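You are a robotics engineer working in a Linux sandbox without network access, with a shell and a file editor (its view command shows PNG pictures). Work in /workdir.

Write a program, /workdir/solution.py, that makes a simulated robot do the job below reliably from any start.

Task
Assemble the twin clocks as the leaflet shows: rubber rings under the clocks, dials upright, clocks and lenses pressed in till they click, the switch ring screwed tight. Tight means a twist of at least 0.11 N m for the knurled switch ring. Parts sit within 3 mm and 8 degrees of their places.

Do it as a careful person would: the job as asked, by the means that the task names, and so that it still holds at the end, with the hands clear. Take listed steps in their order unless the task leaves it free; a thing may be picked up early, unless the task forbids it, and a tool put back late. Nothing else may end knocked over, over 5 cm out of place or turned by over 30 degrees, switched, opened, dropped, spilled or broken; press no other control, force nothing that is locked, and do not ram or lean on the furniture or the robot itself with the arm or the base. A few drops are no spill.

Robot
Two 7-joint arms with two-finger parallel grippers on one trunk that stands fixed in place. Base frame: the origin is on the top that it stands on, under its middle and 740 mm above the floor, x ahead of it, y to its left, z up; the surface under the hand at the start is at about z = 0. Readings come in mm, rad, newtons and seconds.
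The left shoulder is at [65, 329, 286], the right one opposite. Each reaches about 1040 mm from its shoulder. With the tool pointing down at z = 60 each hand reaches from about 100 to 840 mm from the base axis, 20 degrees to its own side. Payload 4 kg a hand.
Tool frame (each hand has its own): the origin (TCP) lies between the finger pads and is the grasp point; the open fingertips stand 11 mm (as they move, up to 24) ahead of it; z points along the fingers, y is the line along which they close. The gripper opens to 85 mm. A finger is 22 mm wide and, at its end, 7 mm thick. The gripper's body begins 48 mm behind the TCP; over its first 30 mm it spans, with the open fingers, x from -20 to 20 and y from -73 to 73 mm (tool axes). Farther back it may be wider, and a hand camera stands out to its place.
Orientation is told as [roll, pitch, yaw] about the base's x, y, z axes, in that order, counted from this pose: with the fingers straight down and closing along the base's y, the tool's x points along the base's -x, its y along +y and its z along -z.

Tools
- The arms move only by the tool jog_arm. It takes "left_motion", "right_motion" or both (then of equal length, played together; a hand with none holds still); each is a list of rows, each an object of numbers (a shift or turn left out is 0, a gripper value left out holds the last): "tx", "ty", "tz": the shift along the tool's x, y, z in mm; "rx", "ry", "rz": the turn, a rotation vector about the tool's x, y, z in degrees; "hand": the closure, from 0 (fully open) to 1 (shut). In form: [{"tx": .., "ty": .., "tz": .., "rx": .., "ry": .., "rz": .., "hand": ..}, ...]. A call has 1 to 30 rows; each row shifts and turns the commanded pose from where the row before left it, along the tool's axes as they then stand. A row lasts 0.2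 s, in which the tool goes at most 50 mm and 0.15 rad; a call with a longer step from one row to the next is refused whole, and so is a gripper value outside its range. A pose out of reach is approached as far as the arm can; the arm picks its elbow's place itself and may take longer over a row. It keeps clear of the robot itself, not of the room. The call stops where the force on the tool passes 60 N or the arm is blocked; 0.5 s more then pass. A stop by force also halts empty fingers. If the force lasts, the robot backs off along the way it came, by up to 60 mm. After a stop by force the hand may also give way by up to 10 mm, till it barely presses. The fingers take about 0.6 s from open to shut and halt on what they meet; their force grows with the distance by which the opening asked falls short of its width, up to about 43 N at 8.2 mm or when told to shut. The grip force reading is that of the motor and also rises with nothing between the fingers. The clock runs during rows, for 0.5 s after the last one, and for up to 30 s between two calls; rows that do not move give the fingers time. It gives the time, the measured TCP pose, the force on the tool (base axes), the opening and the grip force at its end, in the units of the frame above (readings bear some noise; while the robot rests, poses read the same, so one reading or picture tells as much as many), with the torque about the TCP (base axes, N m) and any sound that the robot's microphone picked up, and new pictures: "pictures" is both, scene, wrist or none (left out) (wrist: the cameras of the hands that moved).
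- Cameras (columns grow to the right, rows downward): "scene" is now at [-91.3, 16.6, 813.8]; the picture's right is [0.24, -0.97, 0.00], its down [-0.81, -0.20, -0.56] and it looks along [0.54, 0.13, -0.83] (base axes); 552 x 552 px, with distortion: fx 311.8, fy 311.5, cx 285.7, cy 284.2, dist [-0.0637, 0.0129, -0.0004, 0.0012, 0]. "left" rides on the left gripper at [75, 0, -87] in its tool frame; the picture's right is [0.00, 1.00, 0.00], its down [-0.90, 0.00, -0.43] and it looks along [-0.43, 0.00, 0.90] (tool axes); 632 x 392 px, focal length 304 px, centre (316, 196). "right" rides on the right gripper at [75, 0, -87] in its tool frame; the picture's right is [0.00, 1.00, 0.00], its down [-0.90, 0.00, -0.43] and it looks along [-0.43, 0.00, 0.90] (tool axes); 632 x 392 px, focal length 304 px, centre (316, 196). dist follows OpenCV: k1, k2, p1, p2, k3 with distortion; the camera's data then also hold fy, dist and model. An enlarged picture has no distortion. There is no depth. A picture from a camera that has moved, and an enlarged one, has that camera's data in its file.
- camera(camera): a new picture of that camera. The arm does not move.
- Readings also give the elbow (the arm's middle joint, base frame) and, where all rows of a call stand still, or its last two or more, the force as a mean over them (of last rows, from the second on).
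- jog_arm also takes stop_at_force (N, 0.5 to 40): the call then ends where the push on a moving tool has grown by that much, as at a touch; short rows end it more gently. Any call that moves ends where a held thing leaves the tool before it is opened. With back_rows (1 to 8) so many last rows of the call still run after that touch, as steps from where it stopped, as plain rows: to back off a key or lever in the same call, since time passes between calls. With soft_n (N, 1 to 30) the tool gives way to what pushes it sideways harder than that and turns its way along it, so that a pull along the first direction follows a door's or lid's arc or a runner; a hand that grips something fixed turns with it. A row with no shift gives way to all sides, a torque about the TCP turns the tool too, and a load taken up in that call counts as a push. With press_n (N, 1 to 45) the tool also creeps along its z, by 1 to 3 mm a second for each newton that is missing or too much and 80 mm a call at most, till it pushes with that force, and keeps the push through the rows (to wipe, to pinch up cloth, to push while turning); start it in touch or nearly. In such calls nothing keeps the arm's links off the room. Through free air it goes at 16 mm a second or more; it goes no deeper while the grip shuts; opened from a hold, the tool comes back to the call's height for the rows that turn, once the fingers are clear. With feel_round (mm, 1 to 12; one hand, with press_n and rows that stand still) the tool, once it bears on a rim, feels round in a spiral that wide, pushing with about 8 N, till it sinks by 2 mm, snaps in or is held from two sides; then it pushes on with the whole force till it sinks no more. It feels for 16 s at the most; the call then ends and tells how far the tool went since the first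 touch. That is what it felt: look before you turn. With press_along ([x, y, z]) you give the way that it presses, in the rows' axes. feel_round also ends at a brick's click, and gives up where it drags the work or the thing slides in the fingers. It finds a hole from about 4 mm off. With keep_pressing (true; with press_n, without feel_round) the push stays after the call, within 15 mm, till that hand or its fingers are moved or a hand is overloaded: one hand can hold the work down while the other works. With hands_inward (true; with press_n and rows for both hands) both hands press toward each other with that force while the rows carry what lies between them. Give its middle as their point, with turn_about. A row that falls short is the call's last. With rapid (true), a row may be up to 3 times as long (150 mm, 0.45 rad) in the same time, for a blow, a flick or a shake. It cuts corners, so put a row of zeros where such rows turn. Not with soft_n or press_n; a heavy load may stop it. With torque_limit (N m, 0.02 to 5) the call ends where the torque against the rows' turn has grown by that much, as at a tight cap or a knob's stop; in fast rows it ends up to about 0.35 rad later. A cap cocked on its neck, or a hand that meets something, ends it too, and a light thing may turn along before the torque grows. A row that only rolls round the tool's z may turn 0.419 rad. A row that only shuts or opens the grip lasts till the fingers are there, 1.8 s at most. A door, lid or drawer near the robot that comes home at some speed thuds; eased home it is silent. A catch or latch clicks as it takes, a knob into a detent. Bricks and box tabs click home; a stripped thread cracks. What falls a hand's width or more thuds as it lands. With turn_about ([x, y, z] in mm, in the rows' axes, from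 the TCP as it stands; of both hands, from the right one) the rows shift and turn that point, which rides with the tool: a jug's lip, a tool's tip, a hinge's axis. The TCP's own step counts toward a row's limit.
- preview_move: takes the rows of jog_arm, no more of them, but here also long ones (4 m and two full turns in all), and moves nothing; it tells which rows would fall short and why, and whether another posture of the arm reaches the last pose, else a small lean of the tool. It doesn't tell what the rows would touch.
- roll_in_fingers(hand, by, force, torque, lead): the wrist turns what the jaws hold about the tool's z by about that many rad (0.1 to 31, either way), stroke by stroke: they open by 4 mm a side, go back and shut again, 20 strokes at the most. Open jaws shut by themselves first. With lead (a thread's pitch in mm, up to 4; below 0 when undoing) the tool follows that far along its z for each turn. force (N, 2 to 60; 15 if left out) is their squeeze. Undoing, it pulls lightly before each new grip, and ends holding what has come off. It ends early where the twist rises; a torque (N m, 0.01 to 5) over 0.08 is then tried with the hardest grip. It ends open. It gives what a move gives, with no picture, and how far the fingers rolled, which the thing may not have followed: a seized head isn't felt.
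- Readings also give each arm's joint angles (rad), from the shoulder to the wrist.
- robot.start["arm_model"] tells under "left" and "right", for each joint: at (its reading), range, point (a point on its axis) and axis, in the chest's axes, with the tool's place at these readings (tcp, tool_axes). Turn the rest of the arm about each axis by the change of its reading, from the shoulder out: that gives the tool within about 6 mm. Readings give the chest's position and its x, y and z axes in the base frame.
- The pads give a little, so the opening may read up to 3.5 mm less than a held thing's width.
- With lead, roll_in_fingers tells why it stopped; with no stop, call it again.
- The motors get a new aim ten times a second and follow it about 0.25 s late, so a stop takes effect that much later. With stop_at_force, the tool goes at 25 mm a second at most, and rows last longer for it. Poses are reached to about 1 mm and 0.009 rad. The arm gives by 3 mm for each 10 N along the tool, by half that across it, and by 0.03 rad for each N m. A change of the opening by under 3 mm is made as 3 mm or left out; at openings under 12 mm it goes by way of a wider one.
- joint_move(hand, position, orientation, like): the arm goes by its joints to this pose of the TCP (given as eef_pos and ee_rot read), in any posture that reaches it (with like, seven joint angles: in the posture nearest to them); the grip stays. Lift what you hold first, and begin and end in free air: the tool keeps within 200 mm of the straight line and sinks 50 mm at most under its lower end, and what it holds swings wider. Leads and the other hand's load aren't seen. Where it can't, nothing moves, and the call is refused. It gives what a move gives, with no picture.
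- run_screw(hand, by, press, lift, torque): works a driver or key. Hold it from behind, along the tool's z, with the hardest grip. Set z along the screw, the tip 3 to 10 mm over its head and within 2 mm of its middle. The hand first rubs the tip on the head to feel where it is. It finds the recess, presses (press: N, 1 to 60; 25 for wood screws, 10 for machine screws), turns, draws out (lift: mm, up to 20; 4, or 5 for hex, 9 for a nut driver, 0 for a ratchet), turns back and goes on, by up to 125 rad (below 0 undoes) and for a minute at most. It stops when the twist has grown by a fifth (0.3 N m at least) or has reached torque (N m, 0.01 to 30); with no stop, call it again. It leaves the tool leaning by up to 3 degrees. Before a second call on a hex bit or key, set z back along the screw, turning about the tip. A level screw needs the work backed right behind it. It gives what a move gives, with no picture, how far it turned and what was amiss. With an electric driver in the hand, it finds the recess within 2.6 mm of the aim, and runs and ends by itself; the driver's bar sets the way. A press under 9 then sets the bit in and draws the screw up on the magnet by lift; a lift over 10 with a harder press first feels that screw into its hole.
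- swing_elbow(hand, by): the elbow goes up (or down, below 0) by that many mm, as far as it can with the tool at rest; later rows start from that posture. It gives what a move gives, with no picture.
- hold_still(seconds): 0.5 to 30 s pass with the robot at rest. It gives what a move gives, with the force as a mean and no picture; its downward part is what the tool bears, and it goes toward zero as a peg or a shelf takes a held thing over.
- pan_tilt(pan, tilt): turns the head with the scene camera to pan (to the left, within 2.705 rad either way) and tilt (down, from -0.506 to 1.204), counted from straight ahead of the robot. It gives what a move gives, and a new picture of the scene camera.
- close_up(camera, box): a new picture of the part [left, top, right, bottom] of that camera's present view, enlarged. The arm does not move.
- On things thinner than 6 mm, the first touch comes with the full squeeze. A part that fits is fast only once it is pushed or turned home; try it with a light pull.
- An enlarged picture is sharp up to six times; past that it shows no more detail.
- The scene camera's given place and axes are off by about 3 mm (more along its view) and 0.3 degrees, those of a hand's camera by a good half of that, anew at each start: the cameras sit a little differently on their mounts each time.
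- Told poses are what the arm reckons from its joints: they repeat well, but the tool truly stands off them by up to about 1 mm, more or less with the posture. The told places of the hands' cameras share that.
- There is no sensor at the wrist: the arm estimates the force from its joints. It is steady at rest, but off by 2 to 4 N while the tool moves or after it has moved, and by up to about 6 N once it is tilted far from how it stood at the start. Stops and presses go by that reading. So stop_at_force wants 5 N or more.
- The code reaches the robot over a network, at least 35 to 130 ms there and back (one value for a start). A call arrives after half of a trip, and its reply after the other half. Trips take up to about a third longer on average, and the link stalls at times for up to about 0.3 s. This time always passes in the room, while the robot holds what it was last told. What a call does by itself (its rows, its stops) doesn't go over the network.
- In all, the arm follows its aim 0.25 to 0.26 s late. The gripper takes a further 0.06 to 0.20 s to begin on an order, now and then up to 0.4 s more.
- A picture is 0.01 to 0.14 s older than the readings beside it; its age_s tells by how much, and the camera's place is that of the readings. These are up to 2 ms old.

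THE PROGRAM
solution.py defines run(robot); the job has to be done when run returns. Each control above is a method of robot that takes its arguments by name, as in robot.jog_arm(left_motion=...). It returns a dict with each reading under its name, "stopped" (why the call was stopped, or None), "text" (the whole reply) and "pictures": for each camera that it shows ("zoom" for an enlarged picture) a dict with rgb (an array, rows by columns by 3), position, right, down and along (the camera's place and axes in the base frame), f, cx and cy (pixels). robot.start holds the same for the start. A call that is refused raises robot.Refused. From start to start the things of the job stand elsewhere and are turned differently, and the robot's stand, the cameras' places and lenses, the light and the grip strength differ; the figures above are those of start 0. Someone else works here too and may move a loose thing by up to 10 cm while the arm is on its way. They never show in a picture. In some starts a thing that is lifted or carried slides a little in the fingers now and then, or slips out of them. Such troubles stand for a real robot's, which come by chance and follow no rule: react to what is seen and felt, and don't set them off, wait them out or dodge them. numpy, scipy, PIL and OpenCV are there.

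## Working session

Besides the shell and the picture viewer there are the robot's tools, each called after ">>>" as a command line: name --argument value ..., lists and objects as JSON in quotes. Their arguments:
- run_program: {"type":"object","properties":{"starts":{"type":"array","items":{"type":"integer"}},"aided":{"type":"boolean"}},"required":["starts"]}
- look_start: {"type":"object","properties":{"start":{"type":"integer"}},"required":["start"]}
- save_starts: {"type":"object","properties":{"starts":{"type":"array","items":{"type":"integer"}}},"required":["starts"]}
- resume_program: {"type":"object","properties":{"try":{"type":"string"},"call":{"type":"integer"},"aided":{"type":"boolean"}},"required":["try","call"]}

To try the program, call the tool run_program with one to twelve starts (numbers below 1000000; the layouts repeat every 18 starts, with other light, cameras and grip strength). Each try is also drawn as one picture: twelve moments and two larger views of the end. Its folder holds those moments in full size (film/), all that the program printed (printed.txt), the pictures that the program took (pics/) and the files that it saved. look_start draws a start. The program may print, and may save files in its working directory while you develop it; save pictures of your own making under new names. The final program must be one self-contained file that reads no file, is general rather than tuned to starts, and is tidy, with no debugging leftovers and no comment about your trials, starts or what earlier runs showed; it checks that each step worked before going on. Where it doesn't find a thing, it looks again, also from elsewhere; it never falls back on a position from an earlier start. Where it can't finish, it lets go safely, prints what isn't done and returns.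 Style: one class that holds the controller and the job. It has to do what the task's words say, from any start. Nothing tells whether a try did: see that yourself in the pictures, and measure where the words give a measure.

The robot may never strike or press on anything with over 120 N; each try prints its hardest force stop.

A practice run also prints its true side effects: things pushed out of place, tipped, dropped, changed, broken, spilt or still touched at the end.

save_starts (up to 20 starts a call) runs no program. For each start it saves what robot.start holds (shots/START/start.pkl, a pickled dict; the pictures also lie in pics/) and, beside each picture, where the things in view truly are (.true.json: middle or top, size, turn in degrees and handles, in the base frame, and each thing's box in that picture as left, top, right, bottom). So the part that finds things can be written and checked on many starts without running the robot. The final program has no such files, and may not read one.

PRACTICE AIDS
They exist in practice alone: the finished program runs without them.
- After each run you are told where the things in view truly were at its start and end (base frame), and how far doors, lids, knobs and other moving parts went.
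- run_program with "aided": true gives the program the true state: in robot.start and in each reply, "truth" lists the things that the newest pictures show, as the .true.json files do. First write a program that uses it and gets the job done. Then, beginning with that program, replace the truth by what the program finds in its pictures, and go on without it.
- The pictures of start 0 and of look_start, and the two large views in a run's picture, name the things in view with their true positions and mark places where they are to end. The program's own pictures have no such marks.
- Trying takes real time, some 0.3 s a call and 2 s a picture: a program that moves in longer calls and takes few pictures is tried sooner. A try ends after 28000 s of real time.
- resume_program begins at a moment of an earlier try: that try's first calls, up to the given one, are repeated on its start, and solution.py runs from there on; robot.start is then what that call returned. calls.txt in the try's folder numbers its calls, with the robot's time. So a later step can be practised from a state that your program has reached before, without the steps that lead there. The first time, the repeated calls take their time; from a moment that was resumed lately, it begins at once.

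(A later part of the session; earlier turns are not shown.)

```bash
cd /workdir && cat src/00_head.py src/05_helpers.py src/06_models.py src/08_class.py
```

```text
"""Assembles the twin clocks: lamp lenses, switch ring, rubber rings, clocks.

Lengths are in mm and angles in radians. A pose is a position with a rotation
matrix; a part's pose is the middle of its foot with the direction of its axis.
"""
import itertools
from types import SimpleNamespace as Record

import cv2
import numpy as np
from scipy.spatial.transform import Rotation

DEG = np.pi / 180
UP = np.array([0.0, 0.0, 1.0])
HANDS = ("left", "right")
SIDE = {"left": 1, "right": -1}

# The robot.
TOOL_DOWN = np.diag([-1.0, 1.0, -1.0])
FULL_OPENING = 85.3
TIP_REACH = ([0, 17, 34, 51, 68, 85.3], [24.1, 24.4, 23.2, 20.8, 16.7, 10.9])
PAD_HALF_WIDTH = 11.0
PAD_THICKNESS = 7.0
CAMERA_AT = np.array([75.0, 0.0, -87.0])
CAMERA_PITCH = 25.46 * DEG
CAMERA_AXES = np.array([[0, -np.cos(CAMERA_PITCH), -np.sin(CAMERA_PITCH)],
                        [1, 0, 0],
                        [0, -np.sin(CAMERA_PITCH), np.cos(CAMERA_PITCH)]])
CAMERA_FOCAL, CAMERA_SIZE = 304.0, np.array([632, 392])
UPPER_ARM, FOREARM, WRIST_TO_TCP = 421.0, 314.0, 310.0
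SHOULDER = {hand: np.array([62.0, 330.0 * side, 286.0]) for hand, side in SIDE.items()}
COLUMN_RADIUS = 50.0
PARKING = {hand: np.array([350.0, 560.0 * side, 180.0]) for hand, side in SIDE.items()}
OPEN_LANE = 340.0
SHELF_FRONT, SHELF_UNDERSIDE, WALL_BEHIND_BOARD, WRIST_RADIUS = 440.0, 580.0, 410.0, 60.0

# The map of heights that moves are checked against.
MAP_ORIGIN, MAP_CELL, MAP_SHAPE = np.array([-200.0, -800.0]), 2.0, (550, 800)
BENCH_AREA = np.array([[-40.0, -500.0], [640.0, 660.0]])
CLUTTER_HEIGHT, HEADWAY = 70.0, 10.0
BOARD_TOP = 18.0
WOOD, MAT = np.array([180.0, 165.0, 139.0]), np.array([102.0, 132.0, 117.0])
LEAFLET_LEAN = 27 * DEG


def unit(v):
    return v / np.linalg.norm(v, axis=-1, keepdims=True)


def turn(axis, angle):
    return Rotation.from_rotvec(np.asarray(axis, float) * angle).as_matrix()


def heading(angle):
    return np.array([np.cos(angle), np.sin(angle), 0.0])


def angle_between(a, b):
    return float(np.arccos(np.clip(unit(a) @ unit(b), -1, 1)))


def wrap(angle):
    return (angle + np.pi) % (2 * np.pi) - np.pi


def swing(a, b):
    """The shortest rotation that takes direction a to direction b."""
    axis = np.cross(a, b)
    if np.linalg.norm(axis) < 1e-9:
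        axis = np.cross(a, [1.0, 0.0, 0.0] if abs(a[0]) < 0.9 else UP)
    return turn(unit(axis), angle_between(a, b))


def tip_reach(width):
    return float(np.interp(width, *TIP_REACH))


def circle(x, y, z, radius, count=36):
    angles = np.arange(count) * 2 * np.pi / count
    return np.column_stack([x + radius * np.cos(angles), y + radius * np.sin(angles), np.full(count, float(z))])


def rectangle(x0, x1, y0, y1, z):
    return np.array([[x0, y0, z], [x1, y0, z], [x1, y1, z], [x0, y1, z]], float)


def along_loops(loops, spacing):
    """Evenly spaced points on closed polygons, with their tangents."""
    points, tangents = [], []
    for loop in loops:
        sides = np.roll(loop, -1, 0) - loop
        lengths = np.linalg.norm(sides, axis=1) + 1e-9
        ends = np.cumsum(lengths)
        marks = np.arange(spacing / 2, ends[-1], spacing)
        side = np.searchsorted(ends, marks)
        tangents.append(sides[side] / lengths[side, None])
        points.append(loop[side] + tangents[-1] * (marks - ends[side] + lengths[side])[:, None])
    return np.vstack(points), np.vstack(tangents)


def lattice(xs, ys, zs):
    return np.stack(np.meshgrid(xs, ys, zs, indexing="ij"), -1).reshape(-1, 3)


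def ramp(value, zero, one):
    return np.clip((value - zero) / (one - zero), 0, 1)


def sample(image, pixels):
    """Interpolated values of a picture at pixels (..., 2); zero outside of it."""
    flat = np.asarray(pixels, np.float32).reshape(-1, 1, 2)
    values = np.concatenate([cv2.remap(image, flat[i:i + 30000], None, cv2.INTER_LINEAR)
                             for i in range(0, len(flat), 30000)])
    return values.reshape(pixels.shape[:-1] + image.shape[2:])


def flat_model(loops, **patches):
    """A thing that stands flat: its edges, and for some shades the points that have and that lack them."""
    return Record(edges=along_loops(loops, 3.0), shades=list(patches), patches=[
        (np.vstack([inside, outside]), np.r_[np.full(len(inside), 0.5 / len(inside)),
                                             np.full(len(outside), -0.5 / len(outside))])
        for inside, outside in patches.values()])


def border(*sides):
    return along_loops([rectangle(*sides)], 6.0)[0]


def on_leaflet(points):
    return points[:, :1] * [np.sin(LEAFLET_LEAN), 0, np.cos(LEAFLET_LEAN)] + points[:, 1:2] * [0, 1, 0]


ROBOT_BLOCKS = [circle(*SHOULDER[hand][:2], 390, COLUMN_RADIUS) for hand in HANDS]
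ROBOT_BLOCKS += [circle(-20, 0, 800, 50), rectangle(-20, 72, -32, 32, 90)]

# The housing's x runs from the switch to the cups, the board's and the leaflet's away from the robot.
HOLES = {"green lens": (-16.0, 36.0), "orange lens": (-16.0, 0.0), "blue lens": (-16.0, -36.0)}
CUPS = {"black clock": (50.0, 50.0), "white clock": (50.0, -50.0)}
SWITCH = (-67.0, 0.0)
BAR_TOP, SWITCH_TOP, CUP_LEDGE, CUP_RIM = 77.3, 95.0, 94.0, 100.0
HOUSING_BODY = np.array([[-93, -24, 66], [-2, -86, 66], [72, -86, 66], [72, 86, 66], [-2, 86, 66], [-93, 24, 66]], float)
HOUSING_BLOCKS = ([rectangle(-93, 90, -92, 92, 26), HOUSING_BODY, rectangle(-39, -4, -54, 54, BAR_TOP),
                   circle(*SWITCH, SWITCH_TOP, 13)] + [circle(*cup, CUP_RIM, 35) for cup in CUPS.values()])
BOARD = flat_model([rectangle(-110, 110, -280, 280, BOARD_TOP)],
                   wood=(border(-102, 102, -272, 272, BOARD_TOP), border(-124, 124, -294, 294, BOARD_TOP)))
LENS_HOLDER = rectangle(-75, -45, 120, 260, 26)
LEAFLET = flat_model([on_leaflet(rectangle(0, 297, -210, 210, 0))],
                     grey=(on_leaflet(border(7, 120, -203, 203, 0)), on_leaflet(border(-10, 120, -220, 220, 0))))


def solid(pieces, bore=0.0, marks=()):
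    """A round part from convex pieces along its axis, each a shade and a profile of (radius, height)."""
    profile = np.array([corner for _, corners in pieces for corner in corners], float)
    shape = Record(bore=bore, profile=profile, radius=profile[:, 0].max(), height=profile[-1, 1], rims=[], skins={})
    shape.size = np.hypot(shape.radius, shape.height / 2)
    middle = UP * shape.height / 2
    spacing = min(shape.radius - bore, shape.height) / 5
    for shade, corners in pieces:
        shape.rims.append(np.vstack([circle(0, 0, z, r) for r, z in corners]) - middle)
        section = np.array([(bore, 0, corners[0][1]), *[(r, 0, z) for r, z in corners], (bore, 0, corners[-1][1])])
        for (r, _, z), (outward, _, upward) in zip(*along_loops([section], spacing)):
            if shade and r > 0.3:
                ring = circle(0, 0, z, r, int(np.ceil(2 * np.pi * r / spacing)))
                normals = np.column_stack([ring[:, :2] / r * upward, np.full(len(ring), -outward)])
                shape.skins.setdefault(shade, []).append(np.hstack([ring - middle, normals * spacing ** 2]))
    shape.skins = {shade: np.vstack(rings) for shade, rings in shape.skins.items()}
    shape.corners = np.vstack(shape.rims)
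    marks = [*marks, (bore, 0), (bore, shape.height)] if bore else marks
    shape.marks = [circle(0, 0, z, r) - middle for r, z in marks]
    shape.area = np.pi * (shape.radius ** 2 - bore ** 2)
    return shape


LENS_FOOT = [("dark", [(5.0, 0), (5.6, 1.2), (5.6, 10)]), (None, [(9, 10), (9, 13)])]
LENS_DOME = [(8.5, 13), (8.5, 19.4), (5, 23), (0.1, 24)]
CLOCK = solid([("metal", [(23.5, 0), (23.5, 34)]), ("metal", [(27.7, 34), (27.7, 45.5), (27, 47.9)]),
               ("plain", [(24.9, 47.9), (24.9, 48)])], marks=[(2.7, 48)])
SHAPES = {
    **{name: solid(LENS_FOOT + [(name.split()[0], LENS_DOME)]) for name in HOLES},
    "switch ring": solid([("chrome", [(15.2, 0), (15.6, 0.7), (15.6, 9.3), (15.2, 10)])], bore=10.6,
                         marks=[(15.1, 0), (15.1, 10)]),
    "rubber ring": solid([("dark", [(28, 0), (29.5, 1), (29.5, 10), (28, 11)])], bore=24.7),
    **{name: CLOCK for name in CUPS},
}

KIND = {name: name.split()[1] if name in HOLES or name in CUPS else name for name in SHAPES}

# What shows a part from afar: a shade, the band of radii that has it, the bands that are bare,
# how high that is, and the score that is worth a closer look.
STEM_SIGN = ("colourless", (0, 7), [(15, 20)], 12, 0.8)
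SIGNS = {
    **{name: [(name.split()[0], (0, 6), [(16, 22)], 15, 0.15), STEM_SIGN] for name in HOLES},
    "switch ring": [("taken", (11, 15), [(0, 6), (20, 25)], 8, 0.4), ("taken", (0, 9), [(22, 27)], 14, 0.5)],
    "rubber ring": [("dark", (23, 30), [(0, 12), (37, 42)], 6, 0.5), ("dark", (0, 26), [(36, 42)], 16, 0.4)],
    **{name: [("taken", (0, 22), [(38, 46)], 36, 0.7)] for name in CUPS},
}

# How a part is held: the width between the pads, their offset from its axis, the band of heights over its foot
# that they bear on, how high the fingertips are while it is fitted, the force that sets it in, and the tilts
# at which it may be laid down on the way to standing it up.
HOLDS = {
    "lens": Record(width=17.6, offset=0, band=(10, 19), tips=12, force=25, lying=(70, 90, 110)),
    "switch ring": Record(width=31, offset=0, band=(1, 9), tips=2, force=8, lying=(80, 90)),
    "rubber ring": Record(width=6.7, offset=27, band=(1, 10), tips=6, force=8, lying=()),
    "clock": Record(width=56, offset=0, band=(34, 45), tips=36, force=28, lying=(70, 90, 110)),
}
NEEDLE_AT_REST = 135 * DEG
TIGHTENING_TORQUE, THREAD_PITCH = 0.2, 1.0
BETWEEN_BORE_AND_CHAMFER = 11.2
RAKE_LENGTH = 60.0

# The leaflet's steps: where each part goes, the height at which its foot enters, and that at which it rests.
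SEATS = (
    [Record(label=name, part=name, at=at, mouth=BAR_TOP, foot=67.0) for name, at in HOLES.items()]
    + [Record(label="switch ring", part="switch ring", at=SWITCH, mouth=SWITCH_TOP, foot=86.0)]
    + [Record(label="rubber ring under the " + name, part="rubber ring", at=at, mouth=CUP_RIM, foot=CUP_LEDGE + 0.5)
       for name, at in CUPS.items()]
    + [Record(label=name, part=name, at=at, mouth=CUP_LEDGE + 11.5, foot=71.0) for name, at in CUPS.items()])


def housing_model(fitted=()):
    """The housing as it looks from above with some of its seats filled."""
    filled = {seat.at: KIND[seat.part] for seat in fitted}
    rims = {hole: [(BAR_TOP, 6.0)] for hole in HOLES.values()}
    rims.update({cup: [(CUP_RIM, 33.8), (CUP_RIM - 1.4, 30.4), (CUP_LEDGE, 24.7)] for cup in CUPS.values()})
    rims[SWITCH] = [(SWITCH_TOP, 9.1)]
    tops = {"lens": [], "switch ring": [(96, 15.3)], "rubber ring": [(CUP_RIM, 33.8), (102, 29.5)],
            "clock": [(118, 27.4), (119, 24.9)]}
    rims.update({at: tops[kind] for at, kind in filled.items()})
    loops = [circle(*at, z, radius) for at in rims for z, radius in rims[at]]
    return flat_model(
        [rectangle(-39, -4, -54, 54, BAR_TOP)] + loops,
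        dim=(lattice(np.arange(-32, -6, 4), np.arange(-50, 51, 4), [BAR_TOP]), border(-53, 8, -66, 66, 66)),
        grey=tuple(along_loops([HOUSING_BODY * scale], 4.0)[0] for scale in ([0.85, 0.85, 1], [1.25, 1.25, 0.7])))


class Setback(Exception):
    """A step did not work out; the job looks again and tries anew."""


class ClockAssembler:
    def __init__(self, robot):
        self.robot = robot
        self.state = robot.start
        self.mount = {camera: np.zeros(6) for camera in HANDS + ("scene",)}
        self.gain = {camera: np.array([0.96, 1.0, 1.08], np.float32) for camera in self.mount}
        self.heights = self.airspace = np.full(MAP_SHAPE, 130, np.float32)
        self.board = self.leaflet = self.housing = self.head_view = None
        self.overview, self.bulky = [], []
        self.grip = None
        self.clicked = False
        self.failed_grasps = []
        self.fitted = []
        self.begun, self.fastened = set(), set()
        self.last_seen = {}
        self.ring_top = 0.3 * UP
```

>>> run_program --starts '[115,116,219,216,209,230]' --aided true

```text
start 115: the program ran to its end; ended at 502 s after 346 calls; force stops 0; side effects: none; picture: runs/032_start115/film.png
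truly, at the start (base frame, mm): clock housing middle [319.0, 100.0, 59.0], turned -90.0 degrees; rubber mounting ring middle [425.0, 341.0, 24.0], turned 117.0 degrees; rubber mounting ring middle [361.0, 243.0, 24.0], turned -90.0 degrees; green lamp lens middle [309.0, 344.0, 30.0], turned -165.0 degrees; orange lamp lens middle [296.0, 303.0, 30.0], turned 44.0 degrees; blue lamp lens middle [199.0, 301.0, 12.0], turned -140.0 degrees; black speedometer middle [309.0, -148.0, 42.0], turned 79.0 degrees; white rev counter middle [464.0, -44.0, 30.0], turned 160.0 degrees; knurled switch ring middle [266.0, -80.0, 23.0], turned -90.0 degrees; clocks leaflet middle [586.0, 104.0, 133.0], turned -89.0 degrees; clock parts board middle [321.0, 100.0, 13.0], turned -90.0 degrees; water tub middle [516.0, 600.0, 28.0], turned -90.0 degrees
truly, at the end (base frame, mm): clock housing middle [319.0, 100.0, 59.0], turned -90.0 degrees; rubber mounting ring middle [369.0, 50.0, 100.0], turned 119.0 degrees; rubber mounting ring middle [369.0, 149.0, 100.0], turned -88.0 degrees; green lamp lens middle [303.0, 136.0, 79.0], turned -165.0 degrees; orange lamp lens middle [303.0, 100.0, 79.0], turned 45.0 degrees; blue lamp lens middle [303.0, 64.0, 79.0], turned -140.0 degrees; black speedometer middle [369.0, 150.0, 95.0], turned -89.0 degrees; white rev counter middle [369.0, 50.0, 95.0], turned -89.0 degrees; knurled switch ring middle [252.0, 100.0, 91.0], turned -89.0 degrees; yellow duster middle [359.0, -443.0, 22.0], its own corners [[418.0, -420.0, 5.0], [465.0, -484.0, 17.0], [309.0, -385.0, 43.0], [354.0, -353.0, 1.0]], 20% lying open; water tub middle [516.0, 600.0, 28.0], turned -90.0 degrees
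The twin clocks are assembled.

start 116: the program ran to its end; ended at 512 s after 348 calls; force stops 0; side effects: none; picture: runs/032_start116/film.png
truly, at the start (base frame, mm): clock housing middle [267.0, 62.0, 59.0], turned -85.0 degrees; rubber mounting ring middle [255.0, 310.0, 24.0], turned -40.0 degrees; rubber mounting ring middle [370.0, 245.0, 21.0], turned 9.0 degrees; green lamp lens middle [261.0, 226.0, 30.0], turned 154.0 degrees; orange lamp lens middle [135.0, 194.0, 12.0], turned -130.0 degrees; blue lamp lens middle [149.0, 258.0, 30.0], turned -58.0 degrees; black speedometer middle [306.0, -187.0, 42.0], turned 23.0 degrees; white rev counter middle [326.0, -79.0, 42.0], turned -110.0 degrees; knurled switch ring middle [229.0, -122.0, 23.0], turned -85.0 degrees; clocks leaflet middle [537.0, 73.0, 133.0], turned -85.0 degrees; clock parts board middle [269.0, 62.0, 13.0], turned -85.0 degrees
truly, at the end (base frame, mm): clock housing middle [267.0, 62.0, 59.0], turned -85.0 degrees; rubber mounting ring middle [313.0, 116.0, 100.0], turned -39.0 degrees; rubber mounting ring middle [321.0, 16.0, 100.0], turned 0.0 degrees; green lamp lens middle [248.0, 96.0, 79.0], turned 154.0 degrees; orange lamp lens middle [251.0, 61.0, 79.0], turned -130.0 degrees; blue lamp lens middle [255.0, 25.0, 79.0], turned -58.0 degrees; black speedometer middle [313.0, 116.0, 95.0], turned -85.0 degrees; white rev counter middle [321.0, 16.0, 95.0], turned -85.0 degrees; knurled switch ring middle [201.0, 56.0, 91.0], turned -88.0 degrees; yellow duster middle [309.0, -443.0, 22.0], its own corners [[368.0, -420.0, 5.0], [415.0, -484.0, 17.0], [259.0, -385.0, 43.0], [304.0, -353.0, 1.0]], 20% lying open; water tub middle [466.0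, 600.0, 28.0], turned -90.0 degrees
The twin clocks are assembled.

start 219: the program ran to its end; ended at 515 s after 336 calls; force stops 0; side effects: none; picture: runs/032_start219/film.png
truly, at the start (base frame, mm): clock housing middle [319.0, 150.0, 59.0], turned -90.0 degrees; rubber mounting ring middle [361.0, 385.0, 24.0], turned -90.0 degrees; rubber mounting ring middle [361.0, 293.0, 24.0], turned -90.0 degrees; orange lamp lens middle [295.0, 329.0, 30.0], turned 93.0 degrees; black speedometer middle [394.0, -95.0, 42.0], turned -53.0 degrees; white rev counter middle [413.0, 6.0, 42.0], turned 3.0 degrees; knurled switch ring middle [266.0, -30.0, 23.0], turned -90.0 degrees; water tub middle [516.0, 650.0, 28.0], turned -90.0 degrees; clocks leaflet middle [574.0, 182.0, 133.0], turned -90.0 degrees; clock parts board middle [321.0, 150.0, 13.0], turned -90.0 degrees
truly, at the end (base frame, mm): clock housing middle [319.0, 150.0, 59.0], turned -90.0 degrees; rubber mounting ring middle [369.0, 200.0, 100.0], turned -90.0 degrees; rubber mounting ring middle [369.0, 100.0, 100.0], turned -92.0 degrees; orange lamp lens middle [303.0, 150.0, 79.0], turned 93.0 degrees; blue lamp lens middle [303.0, 114.0, 79.0], turned 150.0 degrees; black speedometer middle [369.0, 200.0, 95.0], turned -90.0 degrees; white rev counter middle [369.0, 100.0, 95.0], turned -90.0 degrees; knurled switch ring middle [252.0, 150.0, 91.0], turned -88.0 degrees; yellow duster middle [359.0, -393.0, 22.0], its own corners [[418.0, -370.0, 5.0], [465.0, -434.0, 17.0], [309.0, -335.0, 43.0], [354.0, -303.0, 1.0]], 20% lying open; water tub middle [516.0, 650.0, 28.0], turned -90.0 degrees; clock parts board middle [321.0, 150.0, 13.0], turned -90.0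 degrees; clocks leaflet middle [574.0, 182.0, 133.0], turned -90.0 degrees
The twin clocks are assembled.

start 216: the program ran to its end; ended at 580 s after 384 calls; force stops 0; side effects: none; picture: runs/032_start216/film.png
truly, at the start (base frame, mm): clock housing middle [319.0, 150.0, 59.0], turned -90.0 degrees; rubber mounting ring middle [411.0, 402.0, 24.0], turned 107.0 degrees; rubber mounting ring middle [361.0, 293.0, 24.0], turned -90.0 degrees; green lamp lens middle [261.0, 340.0, 30.0], turned -90.0 degrees; orange lamp lens middle [326.0, 361.0, 30.0], turned 124.0 degrees; black speedometer middle [345.0, -94.0, 42.0], turned -141.0 degrees; white rev counter middle [366.0, 5.0, 42.0], turned -115.0 degrees; knurled switch ring middle [266.0, -30.0, 23.0], turned -90.0 degrees; clock parts board middle [321.0, 150.0, 13.0], turned -90.0 degrees; clocks leaflet middle [580.0, 183.0, 133.0], turned -88.0 degrees; water tub middle [516.0, 650.0, 28.0], turned -90.0 degrees
truly, at the end (base frame, mm): clock housing middle [319.0, 150.0, 59.0], turned -90.0 degrees; rubber mounting ring middle [369.0, 201.0, 100.0], turned 106.0 degrees; rubber mounting ring middle [369.0, 100.0, 100.0], turned -89.0 degrees; green lamp lens middle [303.0, 186.0, 79.0], turned -93.0 degrees; orange lamp lens middle [303.0, 150.0, 79.0], turned 127.0 degrees; blue lamp lens middle [303.0, 114.0, 79.0], turned -179.0 degrees; black speedometer middle [369.0, 200.0, 95.0], turned -90.0 degrees; white rev counter middle [369.0, 100.0, 95.0], turned -91.0 degrees; knurled switch ring middle [252.0, 150.0, 91.0], turned -91.0 degrees; yellow duster middle [359.0, -393.0, 22.0], its own corners [[418.0, -370.0, 5.0], [465.0, -434.0, 17.0],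 [309.0, -335.0, 43.0], [354.0, -303.0, 1.0]], 20% lying open; water tub middle [516.0, 650.0, 28.0], turned -90.0 degrees; clock parts board middle [321.0, 150.0, 13.0], turned -90.0 degrees; clocks leaflet middle [580.0, 183.0, 133.0], turned -88.0 degrees
The twin clocks are assembled.

start 209: the program ran to its end; ended at 581 s after 383 calls; force stops 0; side effects: none; picture: runs/032_start209/film.png
truly, at the start (base frame, mm): clock housing middle [319.0, 150.0, 59.0], turned -90.0 degrees; rubber mounting ring middle [361.0, 385.0, 24.0], turned -90.0 degrees; rubber mounting ring middle [438.0, 362.0, 20.0], turned -172.0 degrees; green lamp lens middle [291.0, 356.0, 30.0], turned 75.0 degrees; orange lamp lens middle [298.0, 299.0, 30.0], turned -62.0 degrees; blue lamp lens middle [149.0, 353.0, 9.0], turned 99.0 degrees; black speedometer middle [379.0, -97.0, 42.0], turned -84.0 degrees; white rev counter middle [366.0, 5.0, 42.0], turned -115.0 degrees; knurled switch ring middle [266.0, -30.0, 23.0], turned -90.0 degrees; clocks leaflet middle [569.0, 42.0, 133.0], turned -88.0 degrees; clock parts board middle [321.0, 150.0, 13.0], turned -90.0 degrees; water tub middle [516.0, 650.0, 28.0], turned -90.0 degrees
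truly, at the end (base frame, mm): clock housing middle [319.0, 150.0, 59.0], turned -90.0 degrees; rubber mounting ring middle [369.0, 200.0, 100.0], turned -90.0 degrees; rubber mounting ring middle [369.0, 100.0, 100.0], turned -174.0 degrees; green lamp lens middle [303.0, 186.0, 79.0], turned 77.0 degrees; orange lamp lens middle [303.0, 150.0, 79.0], turned -62.0 degrees; blue lamp lens middle [303.0, 114.0, 79.0], turned -153.0 degrees; black speedometer middle [369.0, 200.0, 95.0], turned -89.0 degrees; white rev counter middle [369.0, 100.0, 95.0], turned -90.0 degrees; knurled switch ring middle [252.0, 150.0, 91.0], turned -82.0 degrees; yellow duster middle [359.0, -393.0, 22.0], its own corners [[418.0, -370.0, 5.0], [465.0, -434.0, 17.0], [309.0, -335.0, 43.0], [354.0, -303.0, 1.0]], 20% lying open; water tub middle [516.0, 650.0, 28.0], turned -90.0 degrees; clock parts board middle [321.0, 150.0, 13.0], turned -90.0 degrees
The twin clocks are assembled.

start 230: the program ran to its end; ended at 488 s after 326 calls; force stops 0; side effects: none; picture: runs/032_start230/film.png
truly, at the start (base frame, mm): clock housing middle [269.0, 50.0, 59.0], turned -90.0 degrees; rubber mounting ring middle [278.0, 297.0, 24.0], turned -8.0 degrees; rubber mounting ring middle [311.0, 193.0, 24.0], turned -90.0 degrees; green lamp lens middle [169.0, 211.0, 30.0], turned 70.0 degrees; orange lamp lens middle [211.0, 195.0, 30.0], turned -90.0 degrees; blue lamp lens middle [187.0, 291.0, 30.0], turned 26.0 degrees; black speedometer middle [316.0, -175.0, 42.0], turned -70.0 degrees; white rev counter middle [316.0, -95.0, 42.0], turned -115.0 degrees; knurled switch ring middle [216.0, -130.0, 23.0], turned -90.0 degrees; clocks leaflet middle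 [527.0, -56.0, 133.0], turned -82.0 degrees; clock parts board middle [271.0, 50.0, 13.0], turned -90.0 degrees
truly, at the end (base frame, mm): clock housing middle [269.0, 50.0, 59.0], turned -90.0 degrees; rubber mounting ring middle [319.0, 100.0, 100.0], turned -9.0 degrees; rubber mounting ring middle [319.0, 0.0, 100.0], turned -90.0 degrees; green lamp lens middle [253.0, 86.0, 79.0], turned 71.0 degrees; orange lamp lens middle [253.0, 50.0, 79.0], turned -89.0 degrees; blue lamp lens middle [253.0, 14.0, 79.0], turned 26.0 degrees; black speedometer middle [319.0, 100.0, 95.0], turned -90.0 degrees; white rev counter middle [319.0, 0.0, 95.0], turned -90.0 degrees; knurled switch ring middle [202.0, 50.0, 91.0], turned -91.0 degrees; yellow duster middle [309.0, -493.0, 22.0], its own corners [[368.0, -470.0, 5.0], [415.0, -534.0, 17.0], [259.0, -435.0, 43.0], [304.0, -403.0, 1.0]], 20% lying open; water tub middle [466.0, 550.0, 28.0], turned -90.0 degrees
The twin clocks are assembled.
```

```bash
cd /workdir && cat src/10_motion.py src/20_camera.py
```

```text
    # ------------------------------------------------------------------ arms

    def pose(self, hand):
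        rotation = Rotation.from_euler("xyz", self.state[hand + "_ee_rot"]).as_matrix()
        return np.array(self.state[hand + "_eef_pos"], float), rotation @ TOOL_DOWN

    def width(self, hand):
        return self.state[hand + "_width"]

    def jog(self, hand, rows, **options):
        """Moves a hand, and listens for a part that snaps in or pops out again."""
        self.state = self.robot.jog_arm(**{hand + "_motion": rows}, **options)
        sounds = " ".join(line for line in self.state["text"].splitlines() if line.startswith("heard"))
        self.clicked = (self.clicked or "snap" in sounds) and "pop" not in sounds
        return self.state

    def open_to(self, hand, width):
        self.jog(hand, [{"hand": float(np.clip(1 - width / FULL_OPENING, 0, 1))}])

    @staticmethod
    def line(start, end, step=45.0, long_way=False):
        """Poses from start (left out) to end, straight, in steps that one row may take."""
        (p0, r0), (p1, r1) = start, end
        lean = Rotation.from_matrix(swing(UP, r0.T @ r1[:, 2]))
        rest = lean.as_matrix().T @ r0.T @ r1
        spin = np.arctan2(rest[1, 0], rest[0, 0])
        if long_way:
            spin -= np.copysign(2 * np.pi, spin)
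        angle = np.hypot(lean.magnitude(), spin)
        count = max(1, int(np.ceil(max(np.linalg.norm(p1 - p0) / step, angle / 0.14) - 1e-6)))
        return [(p0 + (p1 - p0) * t, r0 @ turn(lean.as_rotvec(), t) @ turn(UP, spin * t))
                for t in np.arange(1, count + 1) / count]

    def rows(self, hand, path):
        rows = []
        for (p0, r0), (p1, r1) in zip([self.pose(hand)] + path, path):
            step = np.r_[r0.T @ (p1 - p0), Rotation.from_matrix(r0.T @ r1).as_rotvec() / DEG]
            rows.append(dict(zip(("tx", "ty", "tz", "rx", "ry", "rz"), map(float, step))))
        return rows

    def shortfall(self, hand, path):
        """What the robot objects to in a path; empty if all of it is in reach."""
        keep = np.unique(np.linspace(0, len(path) - 1, min(len(path), 30)).round().astype(int))
        try:
            reply = self.robot.preview_move(**{hand + "_motion": self.rows(hand, [path[i] for i in keep])})
        except self.robot.Refused as refusal:
            return str(refusal)
        return reply["text"] if "fall short" in reply["text"] else ""

    def follow(self, hand, path, **options):
        """Runs along a path; tells whether the robot stopped on the way."""
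        rows = self.rows(hand, [pose for a, b in zip([self.pose(hand)] + path, path) for pose in self.line(a, b, 48)])
        for first in range(0, len(rows), 30):
            if self.jog(hand, rows[first:first + 30], **options)["stopped"]:
                return True
        return False

    def glide(self, hand, path):
        """Runs along a path on which nothing should be met."""
        if self.follow(hand, path):
            raise Setback(f"the {hand} arm was stopped on its way: {self.state['stopped']}")

    def move(self, hand, position, rotation=None, step=45.0, **options):
        start = self.pose(hand)
        end = (np.asarray(position, float), start[1] if rotation is None else rotation)
        return self.follow(hand, self.line(start, end, step), **options)

    def feel_towards(self, hand, position, rotation, step=45.0):
        """Goes on till a touch stops the tool twice at one place; tells how far short it ends."""
        touched = None
        for force in (8, 10, 10, 10):
            stopped = self.move(hand, position, rotation, step, stop_at_force=force)
            here = self.pose(hand)[0]
            if stopped: log("   touch", here - position, self.state[hand + "_contact_force"], self.state["stopped"][:150])
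            if "left the tool" in (self.state["stopped"] or ""):
                raise Setback("the part has slipped out of the fingers")
            if not stopped or touched is not None and np.linalg.norm(here - touched) < 1:
                break
            touched, step = here, 2.0
        return float(np.linalg.norm(here - position))

    def forward(self, hand, joints):
        """Tool pose, joint axes and points on them for some joint angles."""
        model = self.robot.start["arm_model"][hand]
        rotation, shift = np.eye(3), np.array(self.robot.start["chest position"], float)
        axes, points = [], []
        for axis, point, angle in zip(np.array(model["axis"]), np.array(model["point"]), joints - model["at"]):
            axes.append(rotation @ axis)
            points.append(rotation @ point + shift)
            rotation = rotation @ cv2.Rodrigues(unit(axis) * angle)[0]
            shift = points[-1] - rotation @ point
        tool = rotation @ np.array(model["tool_axes"]).T
        return rotation @ model["tcp"] + shift, tool, np.array(axes), np.array(points)

    def postures(self, hand, position, rotation):
        """Joint angles that reach a pose, those with a high elbow and far from their ends first."""
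        low, high = np.array(self.robot.start["arm_model"][hand]["range"]).T
        found = []
        for shoulder, bend, wrist in itertools.product((0.0, 0.8, 1.8), (0.8, -0.8), (-1.5, 1.5)):
            joints = np.array([shoulder, 0.3, 0.0, 1.9, 0.0, bend, wrist])
            for count in range(60):
                tcp, tool, axes, points = self.forward(hand, joints)
                error = np.r_[(position - tcp) / 300, cv2.Rodrigues(rotation @ tool.T)[0].ravel()]
                jacobian = np.vstack([np.cross(axes, tcp - points).T / 300, axes.T])
                inverse = jacobian.T @ np.linalg.inv(jacobian @ jacobian.T + 2e-3 * np.eye(6))
                wish = -((2 * joints - low - high) / (high - low)) ** 5
                wish[:3] += np.cross(axes[:3], points[3] - points[:3])[:, 2] / 1200
                change = inverse @ error + (np.eye(7) - inverse @ jacobian) @ wish * (count < 50) * 0.4
                joints = np.clip(joints + change * min(1, 0.4 / (np.abs(change).max() + 1e-9)), low, high)
            room = np.minimum(joints - low, high - joints)[[0, 1, 2, 4, 5, 6]].min()
            if np.linalg.norm(error) < 0.015 and points[3][2] > 280:
                found.append((min(room, 0.9) + points[3][2] / 600, joints))
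        return [joints for _, joints in sorted(found, key=lambda entry: -entry[0])]

    @staticmethod
    def reach_margin(hand, position, rotation):
        """A quick guess, in mm, of how well the arm's links can take up a pose."""
        wrist = position - WRIST_TO_TCP * rotation[:, 2] - SHOULDER[hand]
        distance = np.linalg.norm(wrist)
        margin = min(distance - 250, 722 - distance)
        if margin < 0:
            return margin
        along = (UPPER_ARM ** 2 - FOREARM ** 2 + distance ** 2) / (2 * distance)
        side = unit(np.cross(wrist, UP + 1e-6))
        swivel = np.linspace(-1.1, 1.1, 7)[:, None]
        outward = np.cos(swivel) * np.cross(side, wrist / distance) + np.sin(swivel) * side
        elbows = wrist / distance * along + outward * np.sqrt(UPPER_ARM ** 2 - along ** 2)
        bend = np.arccos(np.clip((wrist - elbows) @ rotation[:, 2] / FOREARM, -1, 1)).min()
        return min(margin, (1.95 - bend) * 200)

    @staticmethod
    def finger_points(width):
        """Points on the outside of both pads, in the tool's frame."""
        across = np.linspace(-PAD_HALF_WIDTH, PAD_HALF_WIDTH, 5)
        outward = [side * (width / 2 + depth) for side in (1, -1) for depth in (0, PAD_THICKNESS)]
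        return np.array(list(itertools.product(across, outward, tip_reach(width) - np.array([0, 8, 18, 30]))))

    @staticmethod
    def finger_hulls(width):
        """Convex bodies, in the tool's frame, that hold the fingers."""
        tip = tip_reach(width)
        pad, knuckle = [(12, 8, tip + 1), (12, 11, tip - 38)], [(15, 14, tip - 36), (21, 34, -48)]
        return [np.array([(x, side * (width / 2 + y), z) for half, out, z in piece
                          for x in (-half, half) for y in (-0.5, out)])
                for side in (1, -1) for piece in (pad, knuckle)]

    @staticmethod
    def hand_points(width):
        """Points on the outside of the knuckles, the hand, its camera and the wrist."""
        tip = tip_reach(width)
        knuckles = [(x * half, y * (width / 2 + out), z)
                    for half, out, z in ((14, 12, tip - 38), (14, 22, tip - 55), (20, 31, -48), (20, 31, -78))
                    for x in (-1, 0, 1) for y in (-1, -0.5, 0, 0.5, 1)]
        wrist = [(radius * np.cos(a), radius * np.sin(a), -back)
                 for back in range(80, 330, 24) for radius in [np.interp(back, (80, 145, 320), (38, 47, 55))]
                 for a in np.arange(12) * np.pi / 6]
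        camera = list(itertools.product((55, 90), (-22, 0, 22), (-75, -110)))
        camera += list(itertools.product((78,), (-46, 0, 46), (-145, -175)))
        return np.array(knuckles + wrist + camera, float)

    @staticmethod
    def load_points(grip):
        return SHAPES[grip.name].corners[::3] @ swing(UP, grip.axis).T * 1.05 + grip.centre

    def tool_points(self, width, grip=None):
        load = [self.load_points(grip)] if grip else []
        return np.vstack([self.finger_points(width), self.hand_points(width)] + load)

    def holding(self, hand):
        return self.grip if self.grip and self.grip.hand == hand else None

    def height_at(self, points, heights=None):
        cells = ((points[..., :2] - MAP_ORIGIN) / MAP_CELL).round().astype(int)
        cells = np.clip(cells, 0, np.array(MAP_SHAPE) - 1)
        return (self.heights if heights is None else heights)[cells[..., 0], cells[..., 1]]

    def clearance(self, path, points, heights):
        """The least room, along a path, of some tool points over a map."""
        world = np.concatenate([points @ rotation.T + position for position, rotation in path])
        return float((world[:, 2] - self.height_at(world, heights)).min())

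    def headroom(self, path):
        """The least room, along a path, between the wrist and the wall or the shelf on it."""
        wrists = np.array([position - WRIST_TO_TCP * rotation[:, 2] for position, rotation in path])
        room = np.maximum(SHELF_FRONT - wrists[:, 0], SHELF_UNDERSIDE - wrists[:, 2])
        if self.board is not None:
            room = np.minimum(room, WALL_BEHIND_BOARD - (wrists - [*self.board[:2], 0]) @ heading(self.board[2]))
        return float(room.min() - WRIST_RADIUS)

    def routes(self, hand, goal):
        """Ways through free air to a pose: straight ones first, then by the open lane with the tool upright."""
        start = self.pose(hand)
        points = self.tool_points(self.width(hand), self.holding(hand))
        step = 30.0 if self.holding(hand) else 45.0
        for detour, long_way in itertools.product((False, True), (False, True)):
            for level in (0, 130, 160, 195, 240, 300):
                first, last = ((np.r_[p[:2], max(p[2], level)], r) for p, r in (start, goal))
                across = self.line(first, last, step, long_way)
                if detour:
                    lane = [(np.r_[OPEN_LANE, p[1:]], swing(r[:, 2], -UP) @ r) for p, r in (first, last)]
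                    across = (self.line(first, lane[0], step) + self.line(*lane, step, long_way)
                              + self.line(lane[1], last, step))
                if (self.clearance(across, points, self.airspace) >= HEADWAY
                        and self.headroom([first] + across) >= min(self.headroom([start]), 0) - 4):
                    rise = self.line(start, first, step) if first[0][2] > start[0][2] else []
                    sink = self.line(last, goal, step) if last[0][2] > goal[0][2] else []
                    yield rise + across + sink
                    break

    def change_posture(self, hand, goal):
        """High over the bench, goes by the joints into a posture that suits the goal."""
        postures = self.postures(hand, *goal)[:2]
        position = self.pose(hand)[0]
        if not postures:
            return
        self.move(hand, np.r_[position[:2], max(position[2], 190)])
        self.move(hand, [290, position[1], 230])
        if self.pose(hand)[0][2] < 200 or self.pose(hand)[0][0] > 330:
            return
        stage = [290 + min(0, WRIST_TO_TCP * goal[1][0, 2]) / 2, goal[0][1], 240]
        angles = Rotation.from_matrix(turn(UP, 1e-4) @ turn([1, 0, 0], 1e-4) @ goal[1] @ TOOL_DOWN).as_euler("xyz")
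        for joints in postures:
            try:
                self.state = self.robot.joint_move(hand=hand, position=list(map(float, stage)),
                                                   orientation=angles.tolist(), like=joints.tolist())
                return
            except self.robot.Refused as refusal:
                log("joint move refused", str(refusal)[:200])

    def travel(self, hand, position, rotation, then=(), insist=True):
        """Goes through free air to a pose from which the poses in `then` are in reach too."""
        goal = (np.asarray(position, float), rotation)
        onward = [pose for a, b in zip([goal, *then], then) for pose in self.line(a, b)]
        for changed in (False, True):
            objections = []
            for path in self.routes(hand, goal):
                objections.append(self.shortfall(hand, path + onward))
                if not objections[-1]:
                    self.glide(hand, path)
                    return True
                if "no clear posture" in objections[-1]:
                    return False
            if changed or not insist or not objections:
                return False
            self.change_posture(hand, goal)

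    def park(self, hand):
        """Takes a hand out to its side, unfolding a shoulder that has gone over the top."""
        goal = (PARKING[hand], turn(UP, SIDE[hand] * 70 * DEG) @ TOOL_DOWN)
        if np.linalg.norm(self.pose(hand)[0] - goal[0]) > 30:
            if max(self.state[hand + "_joint angles"][:2]) < 0:
                self.change_posture(hand, goal)
                log("unfold", hand, self.state[hand + "_joint angles"])
            if not self.travel(hand, *goal):
                position = self.pose(hand)[0]
                self.move(hand, [OPEN_LANE, position[1], max(position[2], 200)])

    def use(self, hand):
        """Clears the bench for one hand."""
        self.park("left" if hand == "right" else "right")

    # --------------------------------------------------------------- cameras

    def view(self, camera, picture):
        """A picture with its camera's place, corrected by what is known of the mount."""
        image = np.ascontiguousarray(picture["rgb"])
        focal, centre = float(picture["f"]), np.array([picture["cx"], picture["cy"]]) - 0.5
        if picture.get("dist") is not None:
            lens = np.array([[focal, 0, centre[0]], [0, picture.get("fy", focal), centre[1]], [0, 0, 1]])
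            ideal = np.array([[focal, 0, centre[0]], [0, focal, centre[1]], [0, 0, 1]])
            image = cv2.undistort(image, lens, np.array(picture["dist"], float), None, ideal)
        axes = np.column_stack([picture["right"], picture["down"], picture["along"]])
        view = Record(camera=camera, image=image, focal=focal, centre=centre, seen=np.ones(image.shape[:2], np.float32),
                      told=(np.array(picture["position"], float), axes), aim=np.eye(3))
        self.remount(view, self.mount[camera])
        if camera not in HANDS:
            return view
        position, rotation = self.pose(camera)
        return self.masked(view, [finger @ rotation.T + position for finger in self.finger_hulls(self.width(camera))])

    def masked(self, view, bodies):
        """A view without what lies within the outlines of some convex bodies."""
        view = Record(**{**vars(view), "seen": view.seen.copy()})
        for points in bodies:
            pixels = np.clip(self.project(view, points), -1e5, 1e5).round().astype(np.int32)
            cv2.fillConvexPoly(view.seen, cv2.convexHull(pixels), 0)
        return view

    @staticmethod
    def remount(view, mount):
        position, axes = view.told
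        view.position, view.axes = position + axes @ mount[:3], axes @ cv2.Rodrigues(mount[3:])[0] @ view.aim
        return view

    @staticmethod
    def project(view, points):
        local = (points - view.position) @ view.axes
        return local[..., :2] / np.maximum(local[..., 2:], 1e-3) * view.focal + view.centre

    @staticmethod
    def rays(view, pixels):
        flat = (np.asarray(pixels, float) - view.centre) / view.focal
        return unit(np.concatenate([flat, np.ones_like(flat[..., :1])], -1) @ view.axes.T)

    def on_level(self, view, pixels, z):
        rays = self.rays(view, pixels)
        return view.position + rays * (z - view.position[2]) / np.minimum(rays[..., 2:], -1e-3)

    def picture(self, camera):
        return self.view(camera, self.robot.camera(camera=camera)["pictures"][camera])

    def enlarged(self, camera, box):
        reply = self.robot.close_up(camera=camera, box=[int(round(edge)) for edge in box])
        return self.view(camera, reply["pictures"]["zoom"])

    @staticmethod
    def hand_pixel(pose, point):
        """Where a point shows in the picture of a hand at this pose, and how far off it is."""
        position, rotation = pose
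        local = (rotation @ CAMERA_AXES).T @ (point - position - rotation @ CAMERA_AT)
        return local[:2] / max(local[2], 1e-3) * CAMERA_FOCAL + CAMERA_SIZE / 2, local[2]

    def close_up(self, hand, point, radius):
        pixel, depth = self.hand_pixel(self.pose(hand), point)
        half = CAMERA_SIZE / 2 * np.clip(radius / max(depth, 1) * CAMERA_FOCAL / (CAMERA_SIZE[1] / 2), 0.2, 1)
        pixel = np.clip(pixel, half, CAMERA_SIZE - half)
        return self.enlarged(hand, np.r_[pixel - half, pixel + half])

    def in_sight(self, eye, point, radius):
        """Whether nothing on the map stands between an eye and a point."""
        length = np.linalg.norm(eye - point)
        samples = point + np.linspace(radius + 3, length, 40)[:, None] * (eye - point) / length
        return bool((samples[:, 2] > self.height_at(samples)).all())

    def viewpoints(self, hand, point, radius, distance, unlike=()):
        """Tool poses that show a point clear of the fingers, from new directions, the nearest first."""
        here, turned = self.pose(hand)
        yaw = np.arctan2(-turned[1, 0], -turned[0, 0])
        points = self.tool_points(self.width(hand))
        options = []
        for bearing, slant, far in itertools.product(np.arange(12) * 30 * DEG, (18 * DEG, 33 * DEG), (1, 1.35)):
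            outward = heading(bearing) * np.sin(slant) + UP * np.cos(slant)
            eye = point + outward * distance * far
            spread = min([angle_between(outward, other.position - point) for other in unlike], default=1.0)
            if spread < 28 * DEG or not self.in_sight(eye, point, radius):
                continue
            for spin, pitch in itertools.product(np.arange(-3, 5) * 45 * DEG, (0, 22 * DEG)):
                rotation = turn(UP, yaw + spin) @ turn([0, 1, 0], pitch) @ TOOL_DOWN
                position = eye - rotation @ CAMERA_AT
                (u, v), depth = self.hand_pixel((position, rotation), point)
                size = radius / max(depth, 1) * CAMERA_FOCAL
                if abs(u - CAMERA_SIZE[0] / 2) + size < 270 and size + 5 < v < 232 - size:
                    cost = (np.linalg.norm(position - here) / 150 + abs(spin) + 2 * pitch + 5 * (far - 1)
                            - 4 * min(spread, 50 * DEG))
                    options.append((cost, position, rotation))
        for _, position, rotation in sorted(options, key=lambda option: option[0]):
            if (self.reach_margin(hand, position, rotation) > 15 and self.headroom([(position, rotation)]) > 0
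                    and self.clearance([(position, rotation)], points, self.airspace) > HEADWAY):
                yield position, rotation

    def look_at(self, hand, point, radius, unlike=()):
        """An enlarged picture of a point from a new direction, in a list that is empty if there is none."""
        for count, pose in enumerate(itertools.islice(self.viewpoints(hand, point, radius, 200, unlike), 14)):
            if self.travel(hand, *pose, insist=count % 5 == 4):
                return [self.close_up(hand, point, radius)]
        return []
```

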